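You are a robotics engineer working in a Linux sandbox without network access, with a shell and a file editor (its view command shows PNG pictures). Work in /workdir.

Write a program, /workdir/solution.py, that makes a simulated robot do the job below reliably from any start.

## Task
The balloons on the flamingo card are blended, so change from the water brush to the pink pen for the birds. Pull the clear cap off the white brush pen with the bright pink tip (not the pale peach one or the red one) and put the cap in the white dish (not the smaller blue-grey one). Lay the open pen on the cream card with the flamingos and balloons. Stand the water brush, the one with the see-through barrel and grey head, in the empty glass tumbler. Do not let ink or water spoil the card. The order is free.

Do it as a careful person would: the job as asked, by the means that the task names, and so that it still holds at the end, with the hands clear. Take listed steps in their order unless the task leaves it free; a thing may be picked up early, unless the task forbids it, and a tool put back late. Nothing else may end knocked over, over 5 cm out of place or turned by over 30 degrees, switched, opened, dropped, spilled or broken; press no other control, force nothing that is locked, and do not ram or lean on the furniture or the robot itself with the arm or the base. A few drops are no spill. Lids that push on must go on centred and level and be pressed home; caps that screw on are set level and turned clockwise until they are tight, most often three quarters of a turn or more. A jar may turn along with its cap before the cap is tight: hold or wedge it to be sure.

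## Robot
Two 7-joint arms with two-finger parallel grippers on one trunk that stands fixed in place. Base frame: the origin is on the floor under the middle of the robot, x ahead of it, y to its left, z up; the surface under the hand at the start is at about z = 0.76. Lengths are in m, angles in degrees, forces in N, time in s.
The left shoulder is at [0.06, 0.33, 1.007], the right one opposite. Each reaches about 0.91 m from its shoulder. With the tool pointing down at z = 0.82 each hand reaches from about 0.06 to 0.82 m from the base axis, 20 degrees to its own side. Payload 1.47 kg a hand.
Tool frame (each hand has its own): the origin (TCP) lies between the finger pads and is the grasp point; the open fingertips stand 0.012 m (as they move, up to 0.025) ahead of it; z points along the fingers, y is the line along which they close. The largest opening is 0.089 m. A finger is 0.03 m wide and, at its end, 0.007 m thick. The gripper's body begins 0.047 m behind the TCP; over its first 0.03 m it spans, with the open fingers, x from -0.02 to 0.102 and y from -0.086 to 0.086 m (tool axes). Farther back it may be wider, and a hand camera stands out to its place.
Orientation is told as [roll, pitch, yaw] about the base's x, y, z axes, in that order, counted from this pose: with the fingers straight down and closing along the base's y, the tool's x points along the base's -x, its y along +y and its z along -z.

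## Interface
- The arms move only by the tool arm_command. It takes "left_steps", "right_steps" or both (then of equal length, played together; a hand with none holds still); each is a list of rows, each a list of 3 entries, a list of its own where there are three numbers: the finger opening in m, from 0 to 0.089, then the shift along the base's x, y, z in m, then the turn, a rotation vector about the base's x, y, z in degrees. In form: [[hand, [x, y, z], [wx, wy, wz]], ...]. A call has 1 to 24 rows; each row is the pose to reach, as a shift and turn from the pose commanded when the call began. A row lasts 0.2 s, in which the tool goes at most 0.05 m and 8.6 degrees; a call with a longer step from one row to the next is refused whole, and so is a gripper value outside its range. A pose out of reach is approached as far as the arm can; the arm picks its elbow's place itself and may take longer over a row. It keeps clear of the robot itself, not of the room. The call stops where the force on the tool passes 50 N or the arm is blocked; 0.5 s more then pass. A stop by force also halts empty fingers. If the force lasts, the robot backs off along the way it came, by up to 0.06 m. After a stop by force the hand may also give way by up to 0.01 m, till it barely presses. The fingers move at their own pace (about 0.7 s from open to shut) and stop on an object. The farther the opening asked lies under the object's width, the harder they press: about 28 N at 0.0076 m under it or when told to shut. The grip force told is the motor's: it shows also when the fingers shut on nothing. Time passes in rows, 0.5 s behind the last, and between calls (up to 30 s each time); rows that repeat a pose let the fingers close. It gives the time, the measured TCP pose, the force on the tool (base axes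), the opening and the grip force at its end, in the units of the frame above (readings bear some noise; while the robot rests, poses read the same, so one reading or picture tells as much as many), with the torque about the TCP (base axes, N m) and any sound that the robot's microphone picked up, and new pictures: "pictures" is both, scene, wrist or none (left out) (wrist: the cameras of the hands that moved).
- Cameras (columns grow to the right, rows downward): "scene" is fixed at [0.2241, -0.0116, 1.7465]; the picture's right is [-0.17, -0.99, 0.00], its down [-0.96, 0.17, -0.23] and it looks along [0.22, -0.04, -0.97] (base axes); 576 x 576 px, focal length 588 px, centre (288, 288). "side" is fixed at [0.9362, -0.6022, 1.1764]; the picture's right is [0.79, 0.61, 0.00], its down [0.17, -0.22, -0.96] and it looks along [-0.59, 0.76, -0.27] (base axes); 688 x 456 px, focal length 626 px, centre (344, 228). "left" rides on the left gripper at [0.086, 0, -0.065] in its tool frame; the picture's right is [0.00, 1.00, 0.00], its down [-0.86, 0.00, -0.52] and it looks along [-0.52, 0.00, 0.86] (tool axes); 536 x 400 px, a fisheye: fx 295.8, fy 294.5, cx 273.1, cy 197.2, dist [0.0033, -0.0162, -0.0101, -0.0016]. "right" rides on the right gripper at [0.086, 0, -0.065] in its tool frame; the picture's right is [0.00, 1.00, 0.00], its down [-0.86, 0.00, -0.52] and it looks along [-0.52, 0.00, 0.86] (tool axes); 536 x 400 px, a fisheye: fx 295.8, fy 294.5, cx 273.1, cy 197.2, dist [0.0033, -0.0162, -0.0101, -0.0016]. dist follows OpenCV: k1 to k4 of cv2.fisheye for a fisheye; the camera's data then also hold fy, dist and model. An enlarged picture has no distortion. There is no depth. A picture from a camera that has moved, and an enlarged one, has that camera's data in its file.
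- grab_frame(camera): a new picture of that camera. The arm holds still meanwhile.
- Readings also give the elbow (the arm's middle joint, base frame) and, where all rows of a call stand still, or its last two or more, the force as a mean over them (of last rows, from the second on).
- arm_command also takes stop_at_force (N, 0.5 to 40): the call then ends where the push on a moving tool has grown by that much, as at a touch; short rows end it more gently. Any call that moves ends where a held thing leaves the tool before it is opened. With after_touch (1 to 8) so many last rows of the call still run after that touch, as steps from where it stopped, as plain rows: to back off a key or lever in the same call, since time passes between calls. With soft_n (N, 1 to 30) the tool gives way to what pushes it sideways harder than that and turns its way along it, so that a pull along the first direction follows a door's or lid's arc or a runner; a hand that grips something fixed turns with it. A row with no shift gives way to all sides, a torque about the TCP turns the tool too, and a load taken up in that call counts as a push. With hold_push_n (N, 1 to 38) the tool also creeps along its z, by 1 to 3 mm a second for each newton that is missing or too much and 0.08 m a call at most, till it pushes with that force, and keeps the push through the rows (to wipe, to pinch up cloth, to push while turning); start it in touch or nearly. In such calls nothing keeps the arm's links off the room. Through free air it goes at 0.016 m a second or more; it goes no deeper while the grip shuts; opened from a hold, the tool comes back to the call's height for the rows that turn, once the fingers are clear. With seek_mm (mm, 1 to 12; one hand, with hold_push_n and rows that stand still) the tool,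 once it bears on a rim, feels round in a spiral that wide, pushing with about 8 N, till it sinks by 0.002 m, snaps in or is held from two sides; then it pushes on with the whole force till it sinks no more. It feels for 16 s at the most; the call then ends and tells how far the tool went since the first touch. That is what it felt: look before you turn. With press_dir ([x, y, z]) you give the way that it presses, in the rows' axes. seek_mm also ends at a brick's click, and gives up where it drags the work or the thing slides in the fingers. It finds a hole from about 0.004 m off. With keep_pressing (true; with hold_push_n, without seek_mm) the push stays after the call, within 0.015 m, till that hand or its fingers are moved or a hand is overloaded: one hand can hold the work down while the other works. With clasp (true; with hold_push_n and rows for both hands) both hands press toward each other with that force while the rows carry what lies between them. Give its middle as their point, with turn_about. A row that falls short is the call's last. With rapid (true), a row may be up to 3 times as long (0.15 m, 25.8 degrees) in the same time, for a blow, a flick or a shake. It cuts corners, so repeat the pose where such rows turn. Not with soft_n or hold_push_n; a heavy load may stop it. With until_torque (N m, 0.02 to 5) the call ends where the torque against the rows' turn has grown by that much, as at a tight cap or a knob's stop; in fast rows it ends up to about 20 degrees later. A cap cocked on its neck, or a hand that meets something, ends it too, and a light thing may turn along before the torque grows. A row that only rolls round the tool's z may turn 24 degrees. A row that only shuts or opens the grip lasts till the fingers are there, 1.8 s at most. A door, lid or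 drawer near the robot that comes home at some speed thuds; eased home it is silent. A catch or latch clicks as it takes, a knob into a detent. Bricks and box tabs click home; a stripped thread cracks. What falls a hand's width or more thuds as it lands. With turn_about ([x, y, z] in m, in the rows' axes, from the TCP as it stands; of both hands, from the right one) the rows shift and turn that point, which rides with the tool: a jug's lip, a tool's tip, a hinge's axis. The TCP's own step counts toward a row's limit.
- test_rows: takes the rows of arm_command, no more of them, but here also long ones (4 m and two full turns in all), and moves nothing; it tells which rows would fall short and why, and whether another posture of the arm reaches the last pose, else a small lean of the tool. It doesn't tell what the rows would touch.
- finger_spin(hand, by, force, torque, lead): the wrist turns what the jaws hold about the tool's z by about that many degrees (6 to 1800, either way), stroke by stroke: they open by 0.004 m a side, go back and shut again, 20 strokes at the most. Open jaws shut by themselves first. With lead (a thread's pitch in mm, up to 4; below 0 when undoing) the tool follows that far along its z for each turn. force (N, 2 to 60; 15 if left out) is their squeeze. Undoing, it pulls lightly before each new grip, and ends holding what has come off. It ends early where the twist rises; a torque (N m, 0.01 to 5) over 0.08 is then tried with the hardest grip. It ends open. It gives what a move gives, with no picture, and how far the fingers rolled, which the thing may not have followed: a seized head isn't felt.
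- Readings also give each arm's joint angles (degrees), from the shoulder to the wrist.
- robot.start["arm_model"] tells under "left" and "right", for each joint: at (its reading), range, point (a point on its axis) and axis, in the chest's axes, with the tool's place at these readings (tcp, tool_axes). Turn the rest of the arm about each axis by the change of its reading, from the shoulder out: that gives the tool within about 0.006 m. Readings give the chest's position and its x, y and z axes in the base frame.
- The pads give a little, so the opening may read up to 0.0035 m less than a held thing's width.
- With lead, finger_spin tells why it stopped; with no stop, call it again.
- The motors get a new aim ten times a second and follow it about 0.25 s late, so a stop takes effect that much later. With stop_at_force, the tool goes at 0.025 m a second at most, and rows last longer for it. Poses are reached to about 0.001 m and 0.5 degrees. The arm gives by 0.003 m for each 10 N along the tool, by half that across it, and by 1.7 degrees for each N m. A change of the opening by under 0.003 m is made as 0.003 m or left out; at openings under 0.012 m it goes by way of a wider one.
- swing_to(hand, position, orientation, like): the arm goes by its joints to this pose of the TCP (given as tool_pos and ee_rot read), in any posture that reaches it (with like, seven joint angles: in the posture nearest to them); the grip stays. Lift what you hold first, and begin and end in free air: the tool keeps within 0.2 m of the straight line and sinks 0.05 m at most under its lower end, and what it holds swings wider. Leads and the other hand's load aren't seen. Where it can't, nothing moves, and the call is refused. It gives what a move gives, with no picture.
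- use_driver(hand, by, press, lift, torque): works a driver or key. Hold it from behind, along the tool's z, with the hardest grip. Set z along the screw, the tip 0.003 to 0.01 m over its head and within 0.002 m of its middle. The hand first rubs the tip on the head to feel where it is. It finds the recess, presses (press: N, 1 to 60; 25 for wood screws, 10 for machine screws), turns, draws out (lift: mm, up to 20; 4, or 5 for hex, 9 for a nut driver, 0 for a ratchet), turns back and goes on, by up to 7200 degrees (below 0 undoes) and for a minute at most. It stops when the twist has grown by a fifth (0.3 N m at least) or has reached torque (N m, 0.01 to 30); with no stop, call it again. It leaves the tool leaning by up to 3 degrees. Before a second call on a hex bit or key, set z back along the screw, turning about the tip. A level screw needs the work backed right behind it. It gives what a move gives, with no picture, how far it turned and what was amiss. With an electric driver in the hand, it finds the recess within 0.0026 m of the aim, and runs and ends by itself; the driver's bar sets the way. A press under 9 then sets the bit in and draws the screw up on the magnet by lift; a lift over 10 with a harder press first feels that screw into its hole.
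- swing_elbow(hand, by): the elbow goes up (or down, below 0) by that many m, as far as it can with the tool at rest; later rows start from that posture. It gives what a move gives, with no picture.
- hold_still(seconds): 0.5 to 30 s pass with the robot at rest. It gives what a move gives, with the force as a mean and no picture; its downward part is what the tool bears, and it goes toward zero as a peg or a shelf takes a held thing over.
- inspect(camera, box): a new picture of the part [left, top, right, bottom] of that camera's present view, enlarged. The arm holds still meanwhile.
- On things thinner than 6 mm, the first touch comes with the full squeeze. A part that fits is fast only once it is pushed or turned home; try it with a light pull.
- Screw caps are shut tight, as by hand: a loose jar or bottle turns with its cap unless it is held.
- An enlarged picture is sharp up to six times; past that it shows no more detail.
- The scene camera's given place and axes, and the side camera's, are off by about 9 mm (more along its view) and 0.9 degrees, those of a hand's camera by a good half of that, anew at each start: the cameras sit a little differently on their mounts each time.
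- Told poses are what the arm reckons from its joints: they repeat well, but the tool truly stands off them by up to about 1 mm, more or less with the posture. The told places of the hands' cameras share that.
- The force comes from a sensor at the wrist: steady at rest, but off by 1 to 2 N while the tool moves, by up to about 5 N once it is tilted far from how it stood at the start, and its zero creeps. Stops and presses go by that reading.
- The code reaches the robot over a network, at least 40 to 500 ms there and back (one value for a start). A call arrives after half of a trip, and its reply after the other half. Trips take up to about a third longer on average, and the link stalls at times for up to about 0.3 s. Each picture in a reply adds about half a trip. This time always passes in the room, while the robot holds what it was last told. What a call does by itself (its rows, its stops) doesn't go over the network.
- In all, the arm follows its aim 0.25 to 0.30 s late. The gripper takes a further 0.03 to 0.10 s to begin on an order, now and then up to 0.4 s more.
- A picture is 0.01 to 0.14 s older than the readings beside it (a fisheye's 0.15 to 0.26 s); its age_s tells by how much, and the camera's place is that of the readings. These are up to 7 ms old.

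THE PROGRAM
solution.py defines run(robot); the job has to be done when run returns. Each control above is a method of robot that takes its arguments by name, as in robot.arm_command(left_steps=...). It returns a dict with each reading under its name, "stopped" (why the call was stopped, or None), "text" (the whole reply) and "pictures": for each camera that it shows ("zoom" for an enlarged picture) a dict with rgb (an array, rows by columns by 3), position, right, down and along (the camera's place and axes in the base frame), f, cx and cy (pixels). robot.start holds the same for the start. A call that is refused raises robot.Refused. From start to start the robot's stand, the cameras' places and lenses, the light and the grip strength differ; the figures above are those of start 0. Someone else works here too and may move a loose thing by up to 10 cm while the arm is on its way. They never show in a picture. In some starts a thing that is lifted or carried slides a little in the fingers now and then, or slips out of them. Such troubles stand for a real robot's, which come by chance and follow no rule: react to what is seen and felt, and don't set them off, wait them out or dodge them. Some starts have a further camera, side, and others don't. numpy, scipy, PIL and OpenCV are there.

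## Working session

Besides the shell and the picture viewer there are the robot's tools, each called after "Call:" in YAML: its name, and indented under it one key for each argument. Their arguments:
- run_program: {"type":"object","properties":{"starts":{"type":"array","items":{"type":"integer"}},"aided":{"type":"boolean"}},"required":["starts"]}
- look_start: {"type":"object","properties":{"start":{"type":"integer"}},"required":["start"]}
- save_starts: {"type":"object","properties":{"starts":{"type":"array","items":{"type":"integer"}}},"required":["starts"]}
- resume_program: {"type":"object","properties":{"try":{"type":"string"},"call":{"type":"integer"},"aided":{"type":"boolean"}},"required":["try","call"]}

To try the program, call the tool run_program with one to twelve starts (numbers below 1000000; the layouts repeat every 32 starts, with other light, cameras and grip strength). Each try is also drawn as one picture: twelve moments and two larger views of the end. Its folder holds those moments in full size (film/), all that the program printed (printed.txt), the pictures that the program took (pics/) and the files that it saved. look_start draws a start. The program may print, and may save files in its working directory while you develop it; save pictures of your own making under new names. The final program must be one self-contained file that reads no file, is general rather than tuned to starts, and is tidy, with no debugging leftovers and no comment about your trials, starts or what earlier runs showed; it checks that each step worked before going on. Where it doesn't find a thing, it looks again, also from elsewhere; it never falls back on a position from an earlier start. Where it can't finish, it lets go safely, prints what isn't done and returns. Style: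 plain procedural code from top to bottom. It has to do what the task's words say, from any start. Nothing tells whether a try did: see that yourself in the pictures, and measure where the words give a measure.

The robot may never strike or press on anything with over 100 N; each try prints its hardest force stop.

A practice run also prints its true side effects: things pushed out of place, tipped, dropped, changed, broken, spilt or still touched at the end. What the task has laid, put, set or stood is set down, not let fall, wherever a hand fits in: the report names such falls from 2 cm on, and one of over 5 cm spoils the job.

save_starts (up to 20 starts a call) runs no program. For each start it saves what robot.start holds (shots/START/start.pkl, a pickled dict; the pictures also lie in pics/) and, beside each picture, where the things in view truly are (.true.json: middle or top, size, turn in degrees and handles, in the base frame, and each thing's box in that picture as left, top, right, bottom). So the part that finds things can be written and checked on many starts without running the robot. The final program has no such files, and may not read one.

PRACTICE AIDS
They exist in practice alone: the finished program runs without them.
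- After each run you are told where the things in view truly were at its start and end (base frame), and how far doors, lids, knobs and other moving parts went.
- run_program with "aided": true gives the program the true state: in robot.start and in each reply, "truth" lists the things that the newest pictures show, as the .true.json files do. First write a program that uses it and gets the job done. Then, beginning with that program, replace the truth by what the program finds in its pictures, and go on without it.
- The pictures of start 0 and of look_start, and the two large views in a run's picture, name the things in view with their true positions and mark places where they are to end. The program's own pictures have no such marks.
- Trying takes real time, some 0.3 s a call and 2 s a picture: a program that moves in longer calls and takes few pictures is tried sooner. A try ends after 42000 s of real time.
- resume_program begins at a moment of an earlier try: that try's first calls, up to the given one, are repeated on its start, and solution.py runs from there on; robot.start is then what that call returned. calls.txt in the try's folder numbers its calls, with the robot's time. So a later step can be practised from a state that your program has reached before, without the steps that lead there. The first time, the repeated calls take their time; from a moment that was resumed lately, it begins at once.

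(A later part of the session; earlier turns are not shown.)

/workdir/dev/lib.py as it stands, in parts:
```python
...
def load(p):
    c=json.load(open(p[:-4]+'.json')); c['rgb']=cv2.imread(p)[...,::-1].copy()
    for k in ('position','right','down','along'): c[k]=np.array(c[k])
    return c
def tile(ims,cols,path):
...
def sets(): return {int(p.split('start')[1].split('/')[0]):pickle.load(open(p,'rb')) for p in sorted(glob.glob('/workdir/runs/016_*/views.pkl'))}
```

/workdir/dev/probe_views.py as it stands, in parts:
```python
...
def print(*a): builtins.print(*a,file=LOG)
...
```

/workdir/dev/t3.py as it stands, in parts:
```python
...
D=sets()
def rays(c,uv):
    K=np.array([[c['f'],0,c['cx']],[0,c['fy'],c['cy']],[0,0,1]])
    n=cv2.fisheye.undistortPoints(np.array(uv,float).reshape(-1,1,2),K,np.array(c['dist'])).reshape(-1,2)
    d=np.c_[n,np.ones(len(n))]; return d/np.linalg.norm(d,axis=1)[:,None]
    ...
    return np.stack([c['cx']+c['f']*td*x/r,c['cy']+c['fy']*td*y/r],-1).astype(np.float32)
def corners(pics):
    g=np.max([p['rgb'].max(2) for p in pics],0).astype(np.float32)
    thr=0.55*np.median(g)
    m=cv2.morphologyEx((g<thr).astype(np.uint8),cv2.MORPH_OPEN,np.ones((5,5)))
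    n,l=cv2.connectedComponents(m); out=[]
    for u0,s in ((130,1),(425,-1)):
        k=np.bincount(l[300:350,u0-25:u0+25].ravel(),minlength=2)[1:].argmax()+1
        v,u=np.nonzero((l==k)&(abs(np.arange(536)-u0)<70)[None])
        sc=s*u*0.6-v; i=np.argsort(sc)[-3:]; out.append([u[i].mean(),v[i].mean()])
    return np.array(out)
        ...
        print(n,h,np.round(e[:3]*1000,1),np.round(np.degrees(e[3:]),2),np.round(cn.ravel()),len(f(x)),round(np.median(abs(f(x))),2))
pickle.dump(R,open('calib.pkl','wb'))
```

```bash
cd /workdir && cd dev && cat > t4.py <<'E'
from lib import *
from scipy.optimize import least_squares
src=open('t3.py').read(); exec(src[src.index('def rays'):src.index('def corners')])
R=pickle.load(open('calib.pkl','rb'))
def tips(pics):
    g=np.max([p['rgb'].max(2) for p in pics],0).astype(np.float32)
    dark=np.clip(2-g/(0.35*np.median(g)),0,1)
    t=np.zeros((41,61),np.float32); cv2.fillPoly(t,[np.array([[22,14],[38,14],[45,40],[11,40]])],1)
    out=[]
    for s,k in ((slice(0,268),t),(slice(268,536),t[:,::-1].copy())):
        m=cv2.matchTemplate(dark[190:330,s],k,cv2.TM_CCOEFF_NORMED); _,q,_,(u,v)=cv2.minMaxLoc(m)
        out.append([u+30+s.start,v+14+190,q])
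    return np.array(out)
obs=[];ims=[]
for n in (1,6,2,3,7,25,26,27,28,29,30,31):
    d=pickle.load(open(f'../runs/015_start{n}/views.pkl','rb'))
    for h in ('left','right'):
        t=tips([d[k][h] for k in ('start','far','near')]); print(n,h,t.ravel())
        if (n,h) in R: obs.append((R[n,h][0],rays(d['far'][h],t[:,:2])))
def tri(k,x): return np.concatenate([np.cross(x-e[:3],Rot.from_rotvec(e[3:]).apply(r[k])) for e,r in obs])
al=np.array([-.5175,0,.8557]); M=np.array([[0,1,0],[-.8557,0,-.5175],al]); m=np.array([.0863,0,-.065])
def P(x): return [M@(np.array([x[0],s*x[1],x[2]])-m) for s in (-1,1)]
s=least_squares(lambda x:np.r_[tri(0,P(x)[0]),tri(1,P(x)[1])]*1000,[.01,.048,.012],x_scale=.01); print(s.x,s.fun.round(1),P(s.x))
s=least_squares(lambda x:np.r_[tri(0,P([*x,.012])[0]),tri(1,P([*x,.012])[1])]*1000,[.01,.048],x_scale=.01); print(s.x,s.fun.round(1),P([*s.x,.012]))
for e,r in obs:
    print(e[:3]*1000,1000*least_squares(lambda t:np.cross(np.array(P([*s.x,.012]))-t,r).ravel(),[0,0,0]).x)
E
python3 t4.py
```

```text
1 left [207.     285.       1.     425.     256.       0.8859]
1 right [122.     264.       0.8695 423.     265.       0.8763]
6 left [225.    279.      1.    394.    235.      0.952]
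6 right [149.     251.       0.9546 468.     254.       1.    ]
2 left [136.     256.       0.9243 401.     257.       0.936 ]
2 right [153.     252.       0.9478 463.     254.       0.979 ]
3 left [148.     237.       0.9421 400.     240.       0.9341]
3 right [121.     276.       0.8924 401.     276.       0.9105]
7 left [149.     257.       0.9559 400.     260.       0.9477]
7 right [145.     252.       0.9313 409.     250.       0.9188]
25 left [133.     258.       0.9159 404.     258.       0.9174]
25 right [144.     270.       0.949  395.     268.       0.9589]
26 left [198.     271.       0.9675 418.     267.       0.9007]
26 right [146.     260.       0.9544 393.     260.       0.9644]
27 left [141.     267.       0.928  399.     269.       0.9254]
27 right [129.     242.       0.9228 389.     245.       0.9498]
28 left [221.     290.       1.     392.     263.       0.9169]
28 right [147.     255.       0.9398 398.     255.       0.9453]
29 left [155.     246.       0.9572 401.     247.       0.9402]
29 right [149.     253.       0.943  406.     254.       0.9359]
30 left [193.     285.       1.     416.     259.       0.8975]
30 right [136.     246.       0.8973 413.     247.       0.8942]
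31 left [137.     248.       0.9242 400.     248.       0.9239]
31 right [140.     262.       0.9384 397.     265.       0.9425]
[ 0.0773  0.0037 -0.0582] [ 2.7 -0.1  0.7  4.5  5.9  1.  -8.6 -0.3 -1.4 -0.2 -2.9  0.5  2.6 -5.8 -0.1  4.5 -5.4 -1.2 -5.3  5.1  1.6 -0.8  8.3 -1.4] [array([-0.0037,  0.0042,  0.0105]), array([0.0037, 0.0042, 0.0105])]
[0.0115 0.0459] [ -6.7  18.5  -7.5   0.9  -3.8   1.5 -15.7  24.7  -9.8   1.1  -3.7   1.2   0.9   4.4  -1.5   0.8   4.4  -1.6   0.5   4.4  -0.8  -3.1  32.7  -5.6] [array([-0.0459,  0.0242,  0.1046]), array([0.0459, 0.0242, 0.1046])]
[-3.6203  1.0055  9.589 ] [-19.4691  -5.6876  -7.1202]
[ 0.2812  0.2801 15.6177] [ 0.2261  3.5735 24.1035]
[ -0.3554   6.9229 -11.63  ] [-19.77    -5.8407 -37.6693]
[ 0.9574  0.9983 -6.6905] [-12.3476   8.3681  30.7221]
```

```bash
cd /workdir/dev && sed -i 's/m=cv2.matchTemplate(dark\[190:330,s\],k,cv2.TM_CCOEFF_NORMED)/m=1-cv2.matchTemplate(dark[190:330,s],k,cv2.TM_SQDIFF)\/k.sum()/; s/print(n,h,t.ravel())/print(n,h[0],t[:,2].round(2),end="; ")/' t4.py && python3 t4.py
```

```text
1 l [0.85 0.83]; 1 r [0.8  0.81]; 6 l [0.92 0.93]; 6 r [0.93 0.95]; 2 l [0.89 0.91]; 2 r [0.92 0.91]; 3 l [0.92 0.9 ]; 3 r [0.84 0.87]; 7 l [0.94 0.92]; 7 r [0.9  0.88]; 25 l [0.88 0.88]; 25 r [0.93 0.94]; 26 l [0.89 0.85]; 26 r [0.93 0.95]; 27 l [0.9  0.89]; 27 r [0.89 0.93]; 28 l [0.85 0.88]; 28 r [0.91 0.92]; 29 l [0.94 0.91]; 29 r [0.92 0.91]; 30 l [0.86 0.85]; 30 r [0.84 0.84]; 31 l [0.89 0.89]; 31 r [0.91 0.92]; [0.0119 0.0509 0.0133] [-0.   0.1 -0.   0.2 -0.   0.1 -0.3  0.1 -0.1  0.   0.4 -0.1  0.2  0.5 -0.2  0.4  0.2 -0.3 -0.5  0.2  0.2 -0.1 -0.4  0.1] [array([-0.0509,  0.0232,  0.1055]), array([0.0509, 0.0232, 0.1055])]
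[0.0131 0.05  ] [ 0.   0.1  0.   0.3  0.1  0.1 -0.4  0.  -0.2  0.   0.3 -0.1  0.3  0.4 -0.2  0.5  0.1 -0.3 -0.6  0.3  0.2 -0.1 -0.3  0.1] [array([-0.05  ,  0.0228,  0.1038]), array([0.05  , 0.0228, 0.1038])]
[-3.6203  1.0055  9.589 ] [-3.8874  1.9465  9.8055]
[ 0.2812  0.2801 15.6177] [ 0.4378  0.7923 15.5928]
[ -0.3554   6.9229 -11.63  ] [ -0.1902   6.8598 -11.364 ]
[ 0.9574  0.9983 -6.6905] [ 0.2615  1.3527 -7.5803]
```

```bash
cd /workdir && cd dev && cat >> lib.py <<'E'
def A(c): return np.array([c['right'],c['down'],c['along']]).T
def calibrated():
    D=sets(); R=pickle.load(open('/workdir/dev/calib.pkl','rb'))
    for n,d in D.items():
        for k,v in d.items():
            if isinstance(v,dict) and k[-2]!='_':
                for h in ('left','right'):
                    if h in v:
                        e=R[n,h][0]; v[h]['position']=v[h]['position']+A(v[h])@(e[:3]+np.cross(e[3:],[0,.023,.105]))
    return D
def proj(c,P):
    d=(np.asarray(P)-c['position'])@A(c); x,y,z=d[...,0],d[...,1],d[...,2]
    r=np.hypot(x,y)+1e-12;t=np.arctan2(r,z);k=c['dist']
    td=t*(1+k[0]*t**2+k[1]*t**4+k[2]*t**6+k[3]*t**8); td=np.where(t<1.1,td,9)
    return np.stack([c['cx']+c['f']*td*x/r,c['cy']+c['fy']*td*y/r],-1).astype(np.float32)
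def patch(c,o,a,b,la,lb,res=.0005):
    s,t=np.meshgrid(np.arange(-la,la,res),np.arange(-lb,lb,res))
    return cv2.remap(c['rgb'],proj(c,np.array(o)+s[...,None]*a+t[...,None]*b),None,cv2.INTER_LINEAR)
def level(h): return np.array([np.cos(np.radians(h)),np.sin(np.radians(h)),0])
E
cat > t5.py <<'E'
from lib import *
D=calibrated(); ims=[]
def wood(c):
    p=c['rgb'][::4,::4].reshape(-1,3).astype(float)+1; r,g,b=p.T
    p=p[(r>g)&(g>1.1*b)&(r<1.4*g)&(g>70)]; p=p[p[:,1]>=np.median(p[:,1])]; return np.median(p,0)
def ch(p): p=np.log(np.array(p,float)+5); return np.array([p[0]-p[1],p[2]-p[1],p[1]])
st={}
for n,d in D.items():
    T={k:np.array(v['centre']) for k,v in d['truth'].items()}; a=level(168.5); b=level(258.5)
    for h in ('left','right'):
        ks=[k for k in d if isinstance(d[k],dict) and k[-2]!='_' and h in d[k]]
        W=np.array([ch(wood(d[k][h])) for k in ks]); 
        if n in (1,32,33): print(n,h,wood(d['near'][h]),W.mean(0).round(2),W.std(0).round(3))
        for k in ('near','far','pen'):
            if h not in d[k]: continue
            c=d[k][h]; w=ch(wood(c)); sh=T['dish']-[.475,.26,.776]
            pts={'pink':T['pen']+.043*a,'barrel':T['pen']+.018*a,'plug':T['pen']-.071*a,'dish':T['dish']} if k!='far' else {'card':T['card']+[.02,-.025,0],'blank':sh+[.617,-.216,.765],'cloth':sh+[.744,-.118,.775],'mat':sh+[.62,.05,.765],'peach':sh+[.657,.147,.77],'bluedish':sh+[.72,-.33,.77],'box':sh+[.635,.48,.79],'brush':T['brush']-[0,0,.02]}
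            for nm,p in pts.items():
                q=patch(c,p,a,b,.002,.002).reshape(-1,3).mean(0); u,v=proj(c,p)
                if 30<u<500 and 5<v<245: st.setdefault(nm+('*' if k=='pen' else ''),[]).append(ch(q)-w)
    ims+=[patch(d[k][h],T['pen'],a,b,.1,.02,.0005) for k,h in (('pen','left'),('near','left'),('near','right'))]
for k,v in st.items(): v=np.array(v); print(k,len(v),v.min(0).round(2),np.median(v,0).round(2),v.max(0).round(2))
tile(ims,3,'a.png')
E
python3 t5.py
```

```text
1 left [246. 223. 182.] [ 0.1  -0.21  5.35] [0.014 0.012 0.095]
1 right [208.5 174.  132. ] [ 0.16 -0.25  5.23] [0.023 0.02  0.102]
32 left [246. 212. 165.] [ 0.16 -0.25  5.25] [0.009 0.008 0.082]
32 right [192. 163. 123.] [ 0.15 -0.25  5.1 ] [0.008 0.011 0.078]
33 left [234. 212. 170.] [ 0.1  -0.22  5.3 ] [0.008 0.012 0.092]
33 right [184. 166. 129.] [ 0.1  -0.23  5.19] [0.003 0.012 0.085]
pink 24 [-0.05  0.24 -0.43] [ 0.18  0.32 -0.24] [0.29 0.36 0.15]
barrel 24 [-0.11  0.17 -0.17] [-0.08  0.23  0.11] [-0.04  0.26  0.28]
plug 24 [-0.08  0.01 -0.99] [-0.03  0.14 -0.59] [0.01 0.26 0.18]
dish 12 [-0.15  0.19  0.1 ] [-0.12  0.19  0.16] [-0.1   0.21  0.21]
card 24 [-0.16  0.18  0.03] [-0.09  0.19  0.22] [-0.07  0.21  0.4 ]
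cloth 24 [ 1.18  0.76 -1.84] [ 1.25  0.79 -1.6 ] [ 1.37  0.87 -1.36]
mat 24 [-0.13  0.2  -1.51] [-0.11  0.24 -1.02] [-0.09  0.28 -0.7 ]
peach 22 [-0.08  0.13 -0.65] [ 0.06  0.15 -0.15] [0.09 0.23 0.07]
box 12 [ 0.06  0.16 -0.11] [ 0.07  0.17 -0.09] [ 0.07  0.18 -0.05]
brush 24 [-0.12  0.16 -0.73] [-0.1   0.2  -0.56] [-0.06  0.22 -0.4 ]
pink* 12 [ 0.17  0.33 -0.3 ] [ 0.22  0.35 -0.19] [ 0.27  0.36 -0.1 ]
barrel* 12 [-0.15  0.2   0.09] [-0.11  0.22  0.16] [-0.06  0.24  0.21]
blank 18 [-0.13  0.18 -0.02] [-0.12  0.2   0.21] [-0.11  0.23  0.31]
bluedish 10 [-0.03 -0.04 -0.51] [ 0.02 -0.02 -0.42] [ 0.04  0.05 -0.31]
```

View /workdir/view/a.png

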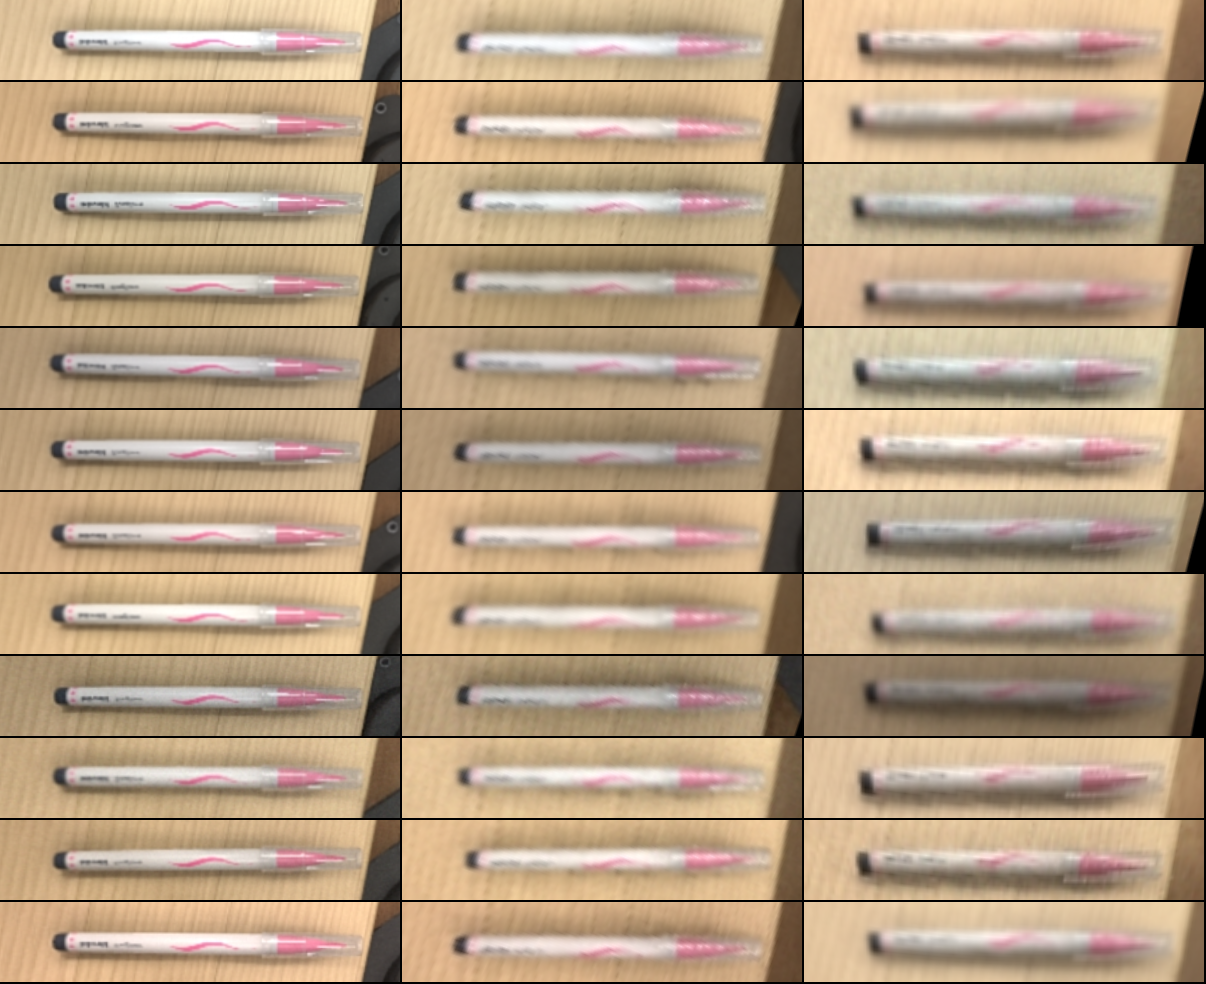

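```bash
cd /workdir
cd dev && cat > t6.py <<'E'
from lib import *
D=calibrated(); ims=[]
for n,k,h in ((32,'card','left'),(35,'oncard','left'),(32,'dish','right'),(36,'indish','right'),(32,'inglass','right'),(34,'cap','right'),(35,'work','left'),(38,'pulled','left'),(33,'lostcap','left'),(37,'lostpen','left'),(40,'far2','left'),(41,'far2','right')):
    ims.append(cv2.resize(D[n][k][h]['rgb'],None,fx=.75,fy=.75,interpolation=cv2.INTER_AREA))
tile(ims,4,'a.png'); ims=[]
for n in (1,34,35,38):
    d=D[n]; p=np.array(d['truth']['brush']['centre'])+[0,0,.025]
    for k,h in (('start','left'),('start','right'),('far','left'),('far','right'),('near','right'),('brush','right'),('atbrush','right')):
        c=d[k][h]; v=p-c['position']; s=np.cross(v,[0,0,1]); s/=np.linalg.norm(s)
        ims.append(patch(c,p,s,np.array([0,0,-1.]),.02,.085,.0007))
tile(ims,14,'b.png')
E
python3 t6.py
```

```text
(no output)
```

View /workdir/view/a.png

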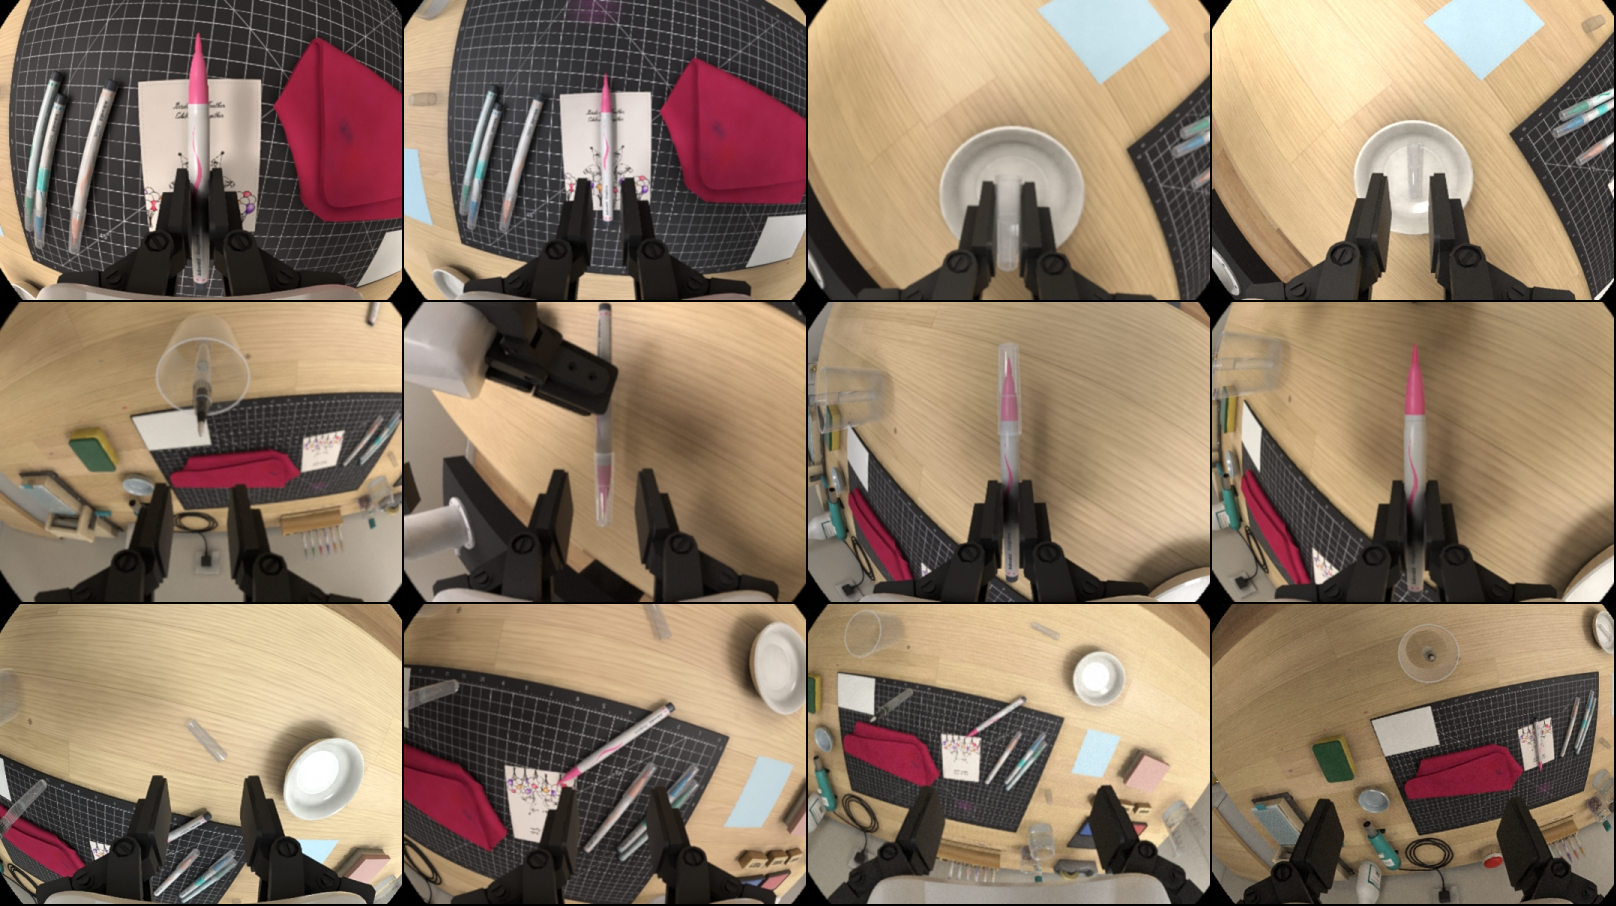

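View /workdir/view/b.png

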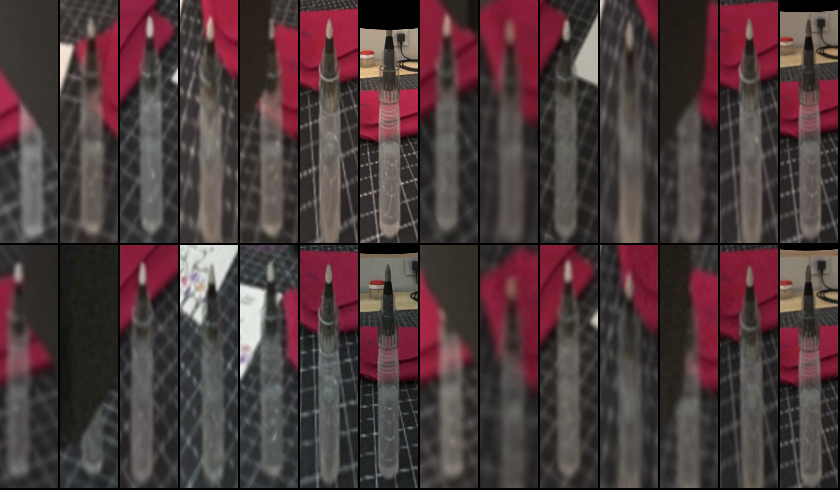

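```bash
cd /workdir && cd dev && cat > p0_head.py <<'E'
"""Stand the water brush in the tumbler, uncap the pink pen, lay it on the flamingo card and put its cap in the dish."""
import cv2
import numpy as np
from scipy.spatial.transform import Rotation

# The robot. MOUNT and FINGERTIP are in the tool frame.
SIDE = {"left": 1, "right": -1}
SHOULDER = {hand: np.array([0.06, 0.33 * side, 1.007]) for hand, side in SIDE.items()}
TOOL_DOWN = np.diag([-1.0, 1.0, -1.0])
MOUNT = np.array([0.086, 0.0, -0.065])
MOUNT_AXES = np.array([[0.0, 1.0, 0.0], [-0.856, 0.0, -0.517], [-0.517, 0.0, 0.856]]).T
FINGERTIP = np.array([0.012, 0.0508, 0.013])
WIDE_OPEN = 0.089
UP = np.array([0.0, 0.0, 1.0])

# The things. Places along the pen count from its middle toward its tip.
TABLE = 0.76
MAT = TABLE + 0.005
WOOD_TINT = np.array([0.11, 0.0, -0.21])
PEN_RADIUS, PEN_CONE, PEN_CAP, PEN_GRIP = 0.005, 0.038, 0.056, -0.015
CARD_HALF = (0.0565, 0.041)
DISH_RADIUS, DISH_RIM, DISH_FLOOR = 0.05, 0.031, 0.007
TUMBLER_RADIUS, TUMBLER_RIM, TUMBLER_FLOOR = 0.0385, 0.091, 0.012
BRUSH_LENGTH, BRUSH_GRIP = 0.145, 0.103


# ---------------------------------------------------------------- geometry

def wrap(angle):
    return (angle + 180) % 360 - 180


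def level(heading):
    """The level unit vector with this heading."""
    return np.array([np.cos(np.radians(heading)), np.sin(np.radians(heading)), 0.0])


def bearing(vector):
    return float(np.degrees(np.arctan2(vector[1], vector[0])))


def at_height(point, z):
    return np.array([point[0], point[1], z])


def apart(a, b):
    """The level distance between two points."""
    return float(np.hypot(a[0] - b[0], a[1] - b[1]))


def ramp(value, zero, one):
    return np.clip((value - zero) / (one - zero), 0, 1)


def within(value, low, high):
    return (value >= low) & (value <= high)


E
cat > p1_see.py <<'E'
# ---------------------------------------------------------------- pictures

def pixels(lens, local):
    """Where points given in a hand camera's own axes appear in its fisheye picture."""
    x, y, z = np.moveaxis(np.asarray(local, np.float32), -1, 0)
    radius = np.hypot(x, y) + 1e-9
    angle = np.minimum(np.arctan2(radius, z), 1.3)
    scale = angle * (1 + sum(k * angle ** (2 * i + 2) for i, k in enumerate(lens["dist"]))) / radius
    return np.stack([lens["cx"] + lens["f"] * scale * x, lens["cy"] + lens["fy"] * scale * y], -1).astype(np.float32)


def mount_shift(pictures):
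    """How far a hand camera sits off its told place (camera axes), from where its wide open fingertips appear."""
    brightest = np.max([picture["rgb"].max(axis=2) for picture in pictures], axis=0).astype(np.float32)
    dark = ramp(brightest / np.median(brightest), 0.7, 0.35)
    lens = pictures[0]
    matrix = np.array([[lens["f"], 0, lens["cx"]], [0, lens["fy"], lens["cy"]], [0, 0, 1]])
    outline = cv2.fillPoly(np.zeros((41, 61), np.float32), [np.array([[22, 14], [38, 14], [49, 40], [15, 40]])], 1)
    normal, target = np.zeros((3, 3)), np.zeros(3)
    for side in (1, -1):
        tip = (FINGERTIP * [1, side, 1] - MOUNT) @ MOUNT_AXES
        left, top = np.round(pixels(lens, tip) - [30 + 42, 14 + 36]).astype(int)
        misfit = cv2.matchTemplate(dark[top:top + 113, left:left + 145], outline[:, ::side].copy(), cv2.TM_SQDIFF)
        pixel = np.add(cv2.minMaxLoc(misfit)[2], [left + 30.0, top + 14.0])
        ray = np.append(cv2.fisheye.undistortPoints(pixel.reshape(1, 1, 2), matrix, np.array(lens["dist"])), 1)
        across = np.eye(3) - np.outer(ray, ray) / (ray @ ray)
        normal += across
        target += across @ tip
    return np.linalg.solve(normal, target)


def make_view(picture, shift, opening):
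    """A hand camera's picture as redness, blueness and lightness judged against the wood, with the fingers masked."""
    rgb = np.log(picture["rgb"].astype(np.float32) + 5)
    r, g, b = np.moveaxis(rgb, -1, 0)
    woody = within(r - g, 0, 0.33) & (b - g < -0.1) & (g > np.median(g))
    r, g, b = np.moveaxis(rgb - np.median(rgb[woody if woody.any() else g > 0], axis=0) + WOOD_TINT, -1, 0)
    rows, columns = np.indices(g.shape)
    clear = (np.hypot(columns - picture["cx"], rows - picture["cy"]) < 0.95 * picture["f"]).astype(np.float32)
    inner, outer = (opening / 2 - 0.002 if opening > 0.015 else 0), opening / 2 + 0.014
    tip = np.interp(opening, [0.04, WIDE_OPEN], [0.026, 0.014])
    finger = np.array([[0.014, inner, tip], [0.014, outer, tip], [-0.015, inner, tip], [-0.015, inner, -0.045],
                       [0.014, outer + 0.02, -0.045]])
    link = np.array([[0.014, inner + 0.006, tip - 0.04], [0.014, 0.09, -0.04], [0.014, 0.09, -0.06], [0, inner, -0.06]])
    for corners in (finger, link, finger * [1, -1, 1], link * [1, -1, 1]):
        outline = pixels(picture, (corners - MOUNT) @ MOUNT_AXES - shift).astype(np.int32)
        cv2.fillConvexPoly(clear, cv2.convexHull(outline), 0)
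    clear[-45:] = 0
    axes = np.array([picture["right"], picture["down"], picture["along"]]).T
    return {"lens": picture, "axes": axes, "place": picture["position"] + axes @ shift,
            "layers": np.dstack([r - g, b - g, g, clear]).astype(np.float32)}


def sample(view, points):
    """Redness, blueness, lightness and visibility of a grid of points."""
    where = pixels(view["lens"], (points - view["place"]) @ view["axes"])
    return np.moveaxis(cv2.remap(view["layers"], where, None, cv2.INTER_LINEAR), -1, 0)


def grid(centre, radius, step, plane=np.eye(3)):
    """A square grid of points in the plane spanned by the first two rows of plane."""
    ticks = np.arange(-round(radius / step), round(radius / step) + 1) * step
    return centre + ticks[:, None, None] * plane[0] + ticks[None, :, None] * plane[1]


def haze(red, blue, light):
    """Higher where clear plastic makes the wood greyer or the mat lighter."""
    return 0.3 * light - np.minimum(np.hypot(red, blue), 0.4)


def chart(views, points, step):
    """Maps of how a flat grid of points looks, each point taken mostly from the nearest camera that sees it."""
    total, weights = 0, 0
    for view in views:
        layers = sample(view, points)
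        weight = (layers[3] > 0.99) / np.linalg.norm(points - view["place"], axis=-1) ** 10
        total, weights = total + layers[:3] * weight, weights + weight
    red, blue, light = (total / np.maximum(weights, 1e-9)).astype(np.float32)
    disc = cv2.getStructuringElement(cv2.MORPH_ELLIPSE, (2 * round(0.004 / step) + 1,) * 2)
    return {"seen": (weights > 0).astype(np.float32),
            "pale": blue + light,
            "haze": haze(red, blue, light),
            "dark": ramp(light, -0.3, -0.8),
            "white": ramp(blue, -0.15, -0.08) * ramp(light, -0.7, -0.35) * ramp(abs(red), 0.16, 0.08),
            "pink": ramp(red, 0.08, 0.22) * ramp(blue, -0.02, 0.05) * ramp(light, -1.3, -0.9),
            "gaudy": ramp(np.hypot(red, blue), 0.08, 0.25) * ramp(light, -1.2, -0.8),
            "line": ramp(cv2.morphologyEx(blue + light, cv2.MORPH_TOPHAT, disc), 0.02, 0.12)}


# ---------------------------------------------------------------- what the things look like
# A shape lists its marks as (map, where it is high, where it is low, a clear difference);
# a runs along the thing and b across it.

def pen_tip_shape(a, b):
    a, core = a - PEN_CONE, abs(b) < 0.003
    return [("pink", core & within(a, 0.001, 0.018), within(abs(b), 0.006, 0.011) & within(a, 0, 0.02), 0.5),
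            ("pink", core & within(a, 0, 0.008), core & within(a, -0.008, 0), 0.5)]


def pen_shape(a, b):
    along = within(a, -0.064, 0.03)
    barrel = along & (abs(b) < 0.0035)
    flanks = [("pale", barrel, along & within(side * b, 0.005, 0.009), 0.2) for side in (1, -1)]
    return pen_tip_shape(a, b) + flanks + [("white", barrel & (a < -0.02), None, 0.6)]


def cap_shape(a, b):
    along, core = abs(a) < 0.023, abs(b) < 0.005
    flanks = [("haze", along & core & (end * a >= 0), along & (end * a >= 0) & within(side * b, 0.007, 0.013), 0.07)
              for side in (1, -1) for end in (1, -1)]
    ends = [("haze", core & within(end * a, 0.01, 0.023), core & within(end * a, 0.026, 0.038), 0.07) for end in (1, -1)]
    return flanks + ends


def card_shape(a, b):
    inset_a, inset_b = CARD_HALF[0] - abs(a), CARD_HALF[1] - abs(b)
    edges = [("white", within(inset, 0, 0.006) & half & (other > 0), within(inset, -0.006, 0) & half & (other > 0), 0.5)
             for inset, other, halves in ((inset_a, inset_b, (a > 0, a < 0)), (inset_b, inset_a, (b > 0, b < 0)))
             for half in halves]
    return edges + [("gaudy", (inset_a > 0.008) & (inset_b > 0.006), None, 0.03)] * 2


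def sectors(a, b, count):
    index = np.floor(np.arctan2(b, a) / (2 * np.pi) * count) % count
    return [index == k for k in range(count)]


def dish_shape(a, b):
    out = np.hypot(a, b) - DISH_RADIUS
    return [("white", part & within(out, -0.006, 0), part & within(out, 0, 0.006), 0.5) for part in sectors(a, b, 10)]


def tumbler_shape(a, b):
    out = np.hypot(a, b) - TUMBLER_RADIUS
    rim = [("line", part & (abs(out) < 0.0017), part & within(abs(out), 0.003, 0.007), 0.25) for part in sectors(a, b, 6)]
    return rim + [("white", None, out < -0.005, 0.7)] * 2


# ---------------------------------------------------------------- finding things

def best_fit(views, shape, centre, radius, headings, step, plane):
    """The score (0 to 1), place and heading at which a flat shape fits best."""
    points = grid(centre, radius + 0.085, step, plane)
    maps = chart(views, points, step)
    offsets = grid(np.zeros(3), 0.085, step)
    allowed = np.linalg.norm(points - centre, axis=-1) <= radius
    best = (-1.0, centre, 0.0)
    for heading in headings:
        marks = shape(offsets @ level(heading), offsets @ level(heading + 90))
        score = allowed.astype(np.float32)
        for name, high, low, clear in marks:
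            difference, visible = float(high is None), 1.0
            for sign, region in ((1, high), (-1, low)):
                if region is not None:
                    kernel = region.astype(np.float32) / region.sum()
                    share = cv2.filter2D(maps["seen"], -1, kernel)
                    difference += sign * cv2.filter2D(maps[name] * maps["seen"], -1, kernel) / np.maximum(share, 0.1)
                    visible = np.minimum(visible, ramp(share, 0.15, 0.5))
            score *= visible * np.tanh(np.maximum(difference / clear, 0.01)) + (1 - visible) * 0.25
        peak = np.unravel_index(score.argmax(), score.shape)
        if score[peak] ** (1 / len(marks)) > best[0]:
            best = (float(score[peak] ** (1 / len(marks))), points[peak], float(heading))
    return best


def fit(views, shape, centre, radius, headings=(0,), plane=np.eye(3)):
    """Fit a flat shape coarsely within radius of centre, then finely."""
    _, place, heading = best_fit(views, shape, centre, radius, headings, 0.0025, plane)
    headings = heading + np.arange(-5, 6) if len(headings) > 1 else headings
    return best_fit(views, shape, place, 0.006, headings, 0.001, plane)


def find_pen(views, near, radius):
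    return fit(views, pen_shape, at_height(near, TABLE + 0.007), radius, range(0, 360, 6))


def find_cap(views, near, radius):
    return fit(views, cap_shape, at_height(near, TABLE + 0.007), radius, range(0, 180, 10))


def find_card(views, near, radius):
    return fit(views, card_shape, at_height(near, MAT), radius, range(0, 180, 9))


def find_dish(views, near, radius):
    return fit(views, dish_shape, at_height(near, TABLE + DISH_RIM), radius)


def find_tumbler(views, near, radius):
    return fit(views, tumbler_shape, at_height(near, TABLE + TUMBLER_RIM), radius)


def standing_brush_score(views, feet):
    """How well the views agree that a hazy barrel with a dark head and pale bristles stands on each of these points."""
    total, weights = np.log(0.1) * 0.2, 0.2
    for view in views:
        away = (feet - view["place"]) * [1, 1, 0]
        away /= np.linalg.norm(away, axis=-1, keepdims=True) + 1e-9
        aside = 0.0105 * np.cross(away, UP)
        barrel = [feet + height * UP for height in np.arange(0.005, 0.075, 0.01)]
        strips = {offset: np.mean([haze(*sample(view, point + offset * aside)[:3]) for point in barrel], axis=0)
                  for offset in (-1, -0.4, 0.4, 1)}
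        foot, before = sample(view, feet - 0.002 * away), sample(view, feet - 0.012 * away)
        head, cone, tip = (sample(view, feet + height * UP) for height in (0.108, 0.122, 0.137))
        marks = [(strips[0.4] - strips[1]) / 0.08, (strips[-0.4] - strips[-1]) / 0.08,
                 0.3 + (haze(*foot[:3]) - haze(*before[:3])) / 0.15,
                 (-0.2 - np.maximum(head[2], cone[2])) / 0.4, 0.3 + (tip[2] - cone[2]) / 0.6]
        weight = np.minimum(foot[3], np.minimum(head[3], tip[3]))
        total = total + weight * np.log(np.tanh(np.maximum(marks, 0.03))).mean(axis=0)
        weights = weights + weight
    return np.exp(total / weights)


def find_standing_brush(views, near, radius, floor=MAT):
    place = at_height(near, floor)
    for reach, step in ((radius, 0.003), (0.006, 0.0007)):
        feet = grid(place, reach, step)
        score = cv2.GaussianBlur(standing_brush_score(views, feet), (0, 0), 0.0015 / step)
        place = feet[np.unravel_index(score.argmax(), score.shape)]
    return float(score.max()), place, None


E
cat > test_see.py <<'E'
import sys,time
from lib import sets,pickle
exec(open('p0_head.py').read()+open('p1_see.py').read())
np.set_printoptions(suppress=True,linewidth=220,precision=2)
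D=sets(); R=pickle.load(open('calib.pkl','rb'))
def V(n,*keys):
    out=[]
    for k in keys:
        k,_,only=k.partition(':')
        for h in ('left','right'):
            if h in D[n][k] and h.startswith(only):
                e=R[n,h][0]; out.append(make_view(D[n][k][h],e[:3]+np.cross(e[3:],[0,.023,.105]),D[n].get(k+'_o',{h:.089})[h]))
    return out
def blank(views,P,r):
    out=[]
    for v in views:
        v=dict(v); L=v['layers'].copy(); m=np.ones(L.shape[:2],np.float32)
        pts=np.concatenate([p+r*np.array([level(a) for a in range(0,360,30)]) for p in P])
        cv2.fillConvexPoly(m,cv2.convexHull(pixels(v['lens'],(pts-v['place'])@v['axes']).astype(np.int32)),0); L[...,3]*=m; v['layers']=L; out.append(v)
    return out
F={'pen':find_pen,'cap':find_cap,'card':find_card,'dish':find_dish,'glass':find_tumbler,'brush':find_standing_brush}
def test(name,keys,wide,tk=None,neg=False,only=None):
    S=[];E=[];H=[];t0=time.time()
    for n,d in D.items():
        if not all(k.split(':')[0] in d for k in keys) or (only is not None and d['drop']!=only): continue
        p=np.array(d[(tk or keys[-1].split(':')[0])+'_t'][name]['centre']); v=V(n,*keys)
        if neg: v=blank(v,[at_height(p,.76),at_height(p,{'glass':.855,'brush':.91,'dish':.79}.get(name,.77))],{'brush':.015,'glass':.045,'cap':.03,'dish':.055}.get(name,.08))
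        s,q,h=F[name](v,np.array([.55,0,0]) if wide else p+[.01,.01,0],.45 if wide else .13)
        S.append(s); E.append((q-p)[:2]*1000); H.append(h)
    E=np.array(E)
    print(name,keys,'NEG' if neg else '',f'{(time.time()-t0)/len(S):.1f}s',np.array(S))
    print('    at',np.round(E[np.argmax(S)])) if neg else print('    err',np.round(np.linalg.norm(E,axis=1)).astype(int),'mean',E.mean(0).round(1),'' if not any(H) else np.array(H).astype(int))
if __name__=='__main__':
    sv=('start','far','near')
    for name,close in (('pen',['pen']),('card',['card']),('dish',['dish']),('glass',['glass:r']),('brush',['brush']),('cap',['lostcap'])):
        if name not in sys.argv: continue
        if name=='cap': test(name,('far2','near2'),1,only=1); test(name,('far2','near2'),1,neg=True)
        else: test(name,sv,1); test(name,sv,1,neg=True)
        test(name,close,0); test(name,close,0,neg=True)
E
(python3 test_see.py card dish glass cap > /tmp/a.txt 2>&1 &) ; timeout 560 python3 test_see.py pen brush; cat /tmp/a.txt
```

```text
pen ('start', 'far', 'near')  10.6s [0.96 0.96 0.96 0.95 0.96 0.96 0.96 0.96 0.96 0.96 0.96 0.96]
    err [2 2 2 2 3 1 2 2 1 1 4 2] mean [-0.1  0.1] [170 170 169 169 170 169 169 170 170 170 169 170]
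pen ('start', 'far', 'near') NEG 10.6s [0.65 0.68 0.62 0.71 0.69 0.71 0.69 0.67 0.71 0.68 0.67 0.78]
    at [414.   7.]
pen ['pen']  2.4s [0.96 0.97 0.96 0.97 0.97 0.96 0.96 0.96 0.96 0.97 0.96 0.96]
    err [0 1 2 1 2 1 0 1 1 1 1 1] mean [-0.1  0.8] [170 170 169 169 170 169 169 169 169 169 168 169]
pen ['pen'] NEG 2.5s [0.37 0.38 0.37 0.38 0.35 0.28 0.37 0.37 0.39 0.39 0.37 0.4 ]
    at [106. 100.]
brush ('start', 'far', 'near')  1.1s [0.83 0.8  0.73 0.76 0.74 0.82 0.75 0.61 0.82 0.79 0.64 0.8 ]
    err [  1   2   1   1   5   1   1   2   3   1 246   2] mean [ 8.2 18.9] 
brush ('start', 'far', 'near') NEG 1.2s [0.54 0.68 0.49 0.5  0.56 0.65 0.66 0.5  0.46 0.66 0.64 0.51]
    at [ 96. 225.]
brush ['brush']  0.1s [0.74 0.71 0.7  0.75 0.63 0.75 0.7  0.73 0.76 0.64 0.56 0.75]
    err [ 1  3  1  4 89  2  2  2  1 84  6  3] mean [15.1 -2.6] 
brush ['brush'] NEG 0.1s [0.48 0.47 0.48 0.52 0.49 0.52 0.45 0.51 0.52 0.49 0.48 0.47]
    at [ 80. 118.]
card ('start', 'far', 'near')  4.6s [0.91 0.89 0.88 0.87 0.89 0.92 0.89 0.76 0.92 0.89 0.92 0.92]
    err [2 2 0 0 5 1 2 2 2 1 7 3] mean [-0.7 -0.2] [ 8  8  9  7  8  8  8 10  8  8  8  8]
card ('start', 'far', 'near') NEG 4.4s [0.87 0.79 0.69 0.54 0.53 0.54 0.78 0.75 0.57 0.55 0.8  0.8 ]
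    at [-90. 279.]
card ['card']  1.4s [0.75 0.73 0.74 0.75 0.76 0.73 0.74 0.75 0.73]
    err [1 1 0 0 0 0 0 0 1] mean [0. 0.] [8 9 8 9 8 8 8 7 8]
card ['card'] NEG 1.4s [0.45 0.51 0.51 0.44 0.44 0.52 0.54 0.46 0.44]
    at [-34.  96.]
dish ('start', 'far', 'near')  0.7s [0.94 0.95 0.95 0.95 0.93 0.94 0.94 0.94 0.95 0.93 0.94 0.94]
    err [4 3 3 2 3 2 3 1 1 1 3 2] mean [-1.1 -0.5] 
dish ('start', 'far', 'near') NEG 0.7s [0.3  0.34 0.3  0.44 0.31 0.31 0.41 0.38 0.38 0.29 0.3  0.41]
    at [ 240. -201.]
dish ['dish']  0.2s [0.59 0.61 0.57 0.6  0.57 0.57 0.58 0.62 0.6 ]
    err [0 1 3 1 3 2 2 1 2] mean [0.7 1.1] 
dish ['dish'] NEG 0.2s [0.25 0.25 0.25 0.25 0.25 0.25 0.25 0.25 0.25]
    at [-118.  -36.]
glass ('start', 'far', 'near')  0.6s [0.97 0.96 0.97 0.97 0.97 0.97 0.97 0.97 0.97 0.97 0.97 0.97]
    err [1 2 4 1 3 1 2 4 2 1 2 1] mean [ 0.  -0.2] 
glass ('start', 'far', 'near') NEG 0.6s [0.6  0.6  0.53 0.36 0.58 0.54 0.38 0.63 0.64 0.46 0.53 0.54]
    at [ 93. 200.]
glass ['glass:r']  0.2s [0.94 0.94 0.94 0.93 0.94 0.95 0.95 0.91 0.95]
    err [1 1 2 2 2 3 0 2 1] mean [ 0.2 -0.6] 
glass ['glass:r'] NEG 0.2s [0.27 0.51 0.56 0.43 0.46 0.55 0.59 0.52 0.27]
    at [76. 44.]
cap ('far2', 'near2')  5.0s [1. 1. 1.]
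    err [215 111 158] mean [160.5   2.2] [  0 150 150]
cap ('far2', 'near2') NEG 4.8s [1.   1.   1.   1.   1.   1.   1.   0.99 1.   1.   1.   1.  ]
    at [157. -21.]
cap ['lostcap']  1.5s [1.   1.   0.81]
    err [112 115   2] mean [74.8  9.5] [153 150  79]
cap ['lostcap'] NEG 1.5s [1.   1.   0.41]
    at [112.  10.]
```

```bash
cd /workdir/dev && python3 - <<'E'
s=open('p1_see.py').read()
s=s.replace('''def haze(red, blue, light):
    """Higher where clear plastic makes the wood greyer or the mat lighter."""
    return 0.3 * light - np.minimum(np.hypot(red, blue), 0.4)
''','''def haze(blue, light):
    """Higher where clear plastic makes the wood greyer or the mat lighter."""
    return 0.3 * light + np.minimum(blue, 0)


def without_specks(image, width):
    """The image with every bright spot or line that is narrower than width (pixels) taken out."""
    disc = cv2.getStructuringElement(cv2.MORPH_ELLIPSE, (2 * round(width / 2) + 1,) * 2)
    return cv2.morphologyEx(image, cv2.MORPH_OPEN, disc)
''')
s=s.replace('''    disc = cv2.getStructuringElement(cv2.MORPH_ELLIPSE, (2 * round(0.004 / step) + 1,) * 2)
''','''    pale, hazy = blue + light, without_specks(haze(blue, light), 0.004 / step)
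''')
s=s.replace('''"pale": blue + light,
            "haze": haze(red, blue, light),''','''"pale": pale,
            "film": ramp(hazy - without_specks(hazy, 0.022 / step), 0.015, 0.08),''')
s=s.replace('ramp(np.hypot(red, blue), 0.08, 0.25) * ramp(light, -1.2, -0.8)','ramp(red - without_specks(red, 0.012 / step), 0.04, 0.2) * ramp(light, -1.2, -0.8)')
s=s.replace('cv2.morphologyEx(blue + light, cv2.MORPH_TOPHAT, disc)','pale - without_specks(pale, 0.008 / step)')
s=s.replace('("haze",','("film",').replace('0.013), 0.07)','0.013), 0.45)').replace('0.038), 0.07)','0.038), 0.45)')
s=s.replace('aside)[:3])','aside)[1:3])').replace('foot[:3]','foot[1:3]').replace('before[:3]','before[1:3]')
open('p1_see.py','w').write(s)
E
cat > t7.py <<'E'
import test_see as T
from test_see import *
src=open('p1_see.py').read(); src=src[src.index('def standing_brush_score'):src.index('def find_standing')]
exec(src.replace("        weights = weights + weight","        weights = weights + weight; M.append((np.array(marks),weight))"))
acc={}
for n,d in D.items():
    p=at_height(d['truth']['brush']['centre'],.765)
    for k in ('start:l','start:r','far:l','far:r','near:l','near:r','brush:r','atbrush:r'):
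        M=[]; g=grid(p,.006,.001); s=standing_brush_score(V(n,k),g); i=np.unravel_index(s.argmax(),s.shape)
        if M[0][1][i]>.5: acc.setdefault(k,[]).append([*M[0][0][:,i[0],i[1]],*(g[i]-p)[:2]*1000])
for k,v in acc.items(): v=np.array(v); print(k,len(v),'min',v.min(0)[:5],'med',np.median(v,0),'sd',v.std(0)[5:])
E
python3 t7.py; timeout 560 python3 test_see.py card cap
```

```text
start:r 10 min [1.87 1.81 1.07 2.23 1.98] med [ 2.37  2.29  1.82  2.51  2.8   0.   -1.  ] sd [3.58 2.55]
far:l 12 min [1.51 2.24 1.72 2.19 2.38] med [ 2.44  2.61  1.91  2.32  2.67  0.5  -1.  ] sd [2.62 1.82]
far:r 12 min [1.5  1.4  1.21 1.95 2.16] med [ 1.95  2.07  1.64  2.23  2.76 -0.5  -1.  ] sd [2.75 0.95]
near:l 10 min [2.15 2.7  1.5  2.31 2.36] med [ 2.53  3.09  2.11  2.48  2.81  3.   -3.  ] sd [3.29 1.86]
brush:r 12 min [1.57 1.61 1.47 1.76 1.91] med [ 2.33  2.28  1.65  2.21  2.44  4.   -1.5 ] sd [1.59 1.23]
atbrush:r 1 min [2.21 2.9  1.75 2.56 1.89] med [ 2.21  2.9   1.75  2.56  1.89  2.   -3.  ] sd [0. 0.]
card ('start', 'far', 'near')  4.5s [0.9  0.84 0.81 0.8  0.83 0.9  0.82 0.63 0.9  0.85 0.84 0.84]
    err [2 2 0 0 5 1 2 2 2 1 7 3] mean [-0.7 -0.2] [ 8  8  9  6  8  8  8 10  8  7  8  8]
card ('start', 'far', 'near') NEG 4.5s [0.33 0.32 0.32 0.35 0.32 0.33 0.33 0.33 0.32 0.37 0.32 0.32]
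    at [-49.  60.]
card ['card']  1.4s [0.74 0.73 0.73 0.75 0.75 0.73 0.75 0.75 0.73]
    err [1 1 0 0 0 0 0 0 1] mean [-0.1  0. ] [8 9 7 9 8 8 8 7 8]
card ['card'] NEG 1.4s [0.44 0.49 0.5  0.43 0.43 0.5  0.54 0.4  0.41]
    at [-34.  96.]
cap ('far2', 'near2')  4.7s [0.95 0.96 0.93]
    err [2 3 2] mean [-0.3  0. ] [56 37 79]
cap ('far2', 'near2') NEG 4.8s [0.91 0.93 0.91 0.86 0.91 0.84 0.93 0.91 0.9  0.88 0.76 0.89]
    at [  30. -428.]
cap ['lostcap']  1.6s [0.95 0.96 0.96]
    err [2 2 2] mean [0.2 1. ] [58 37 79]
cap ['lostcap'] NEG 1.6s [0.86 0.77 0.5 ]
    at [109.  11.]
```

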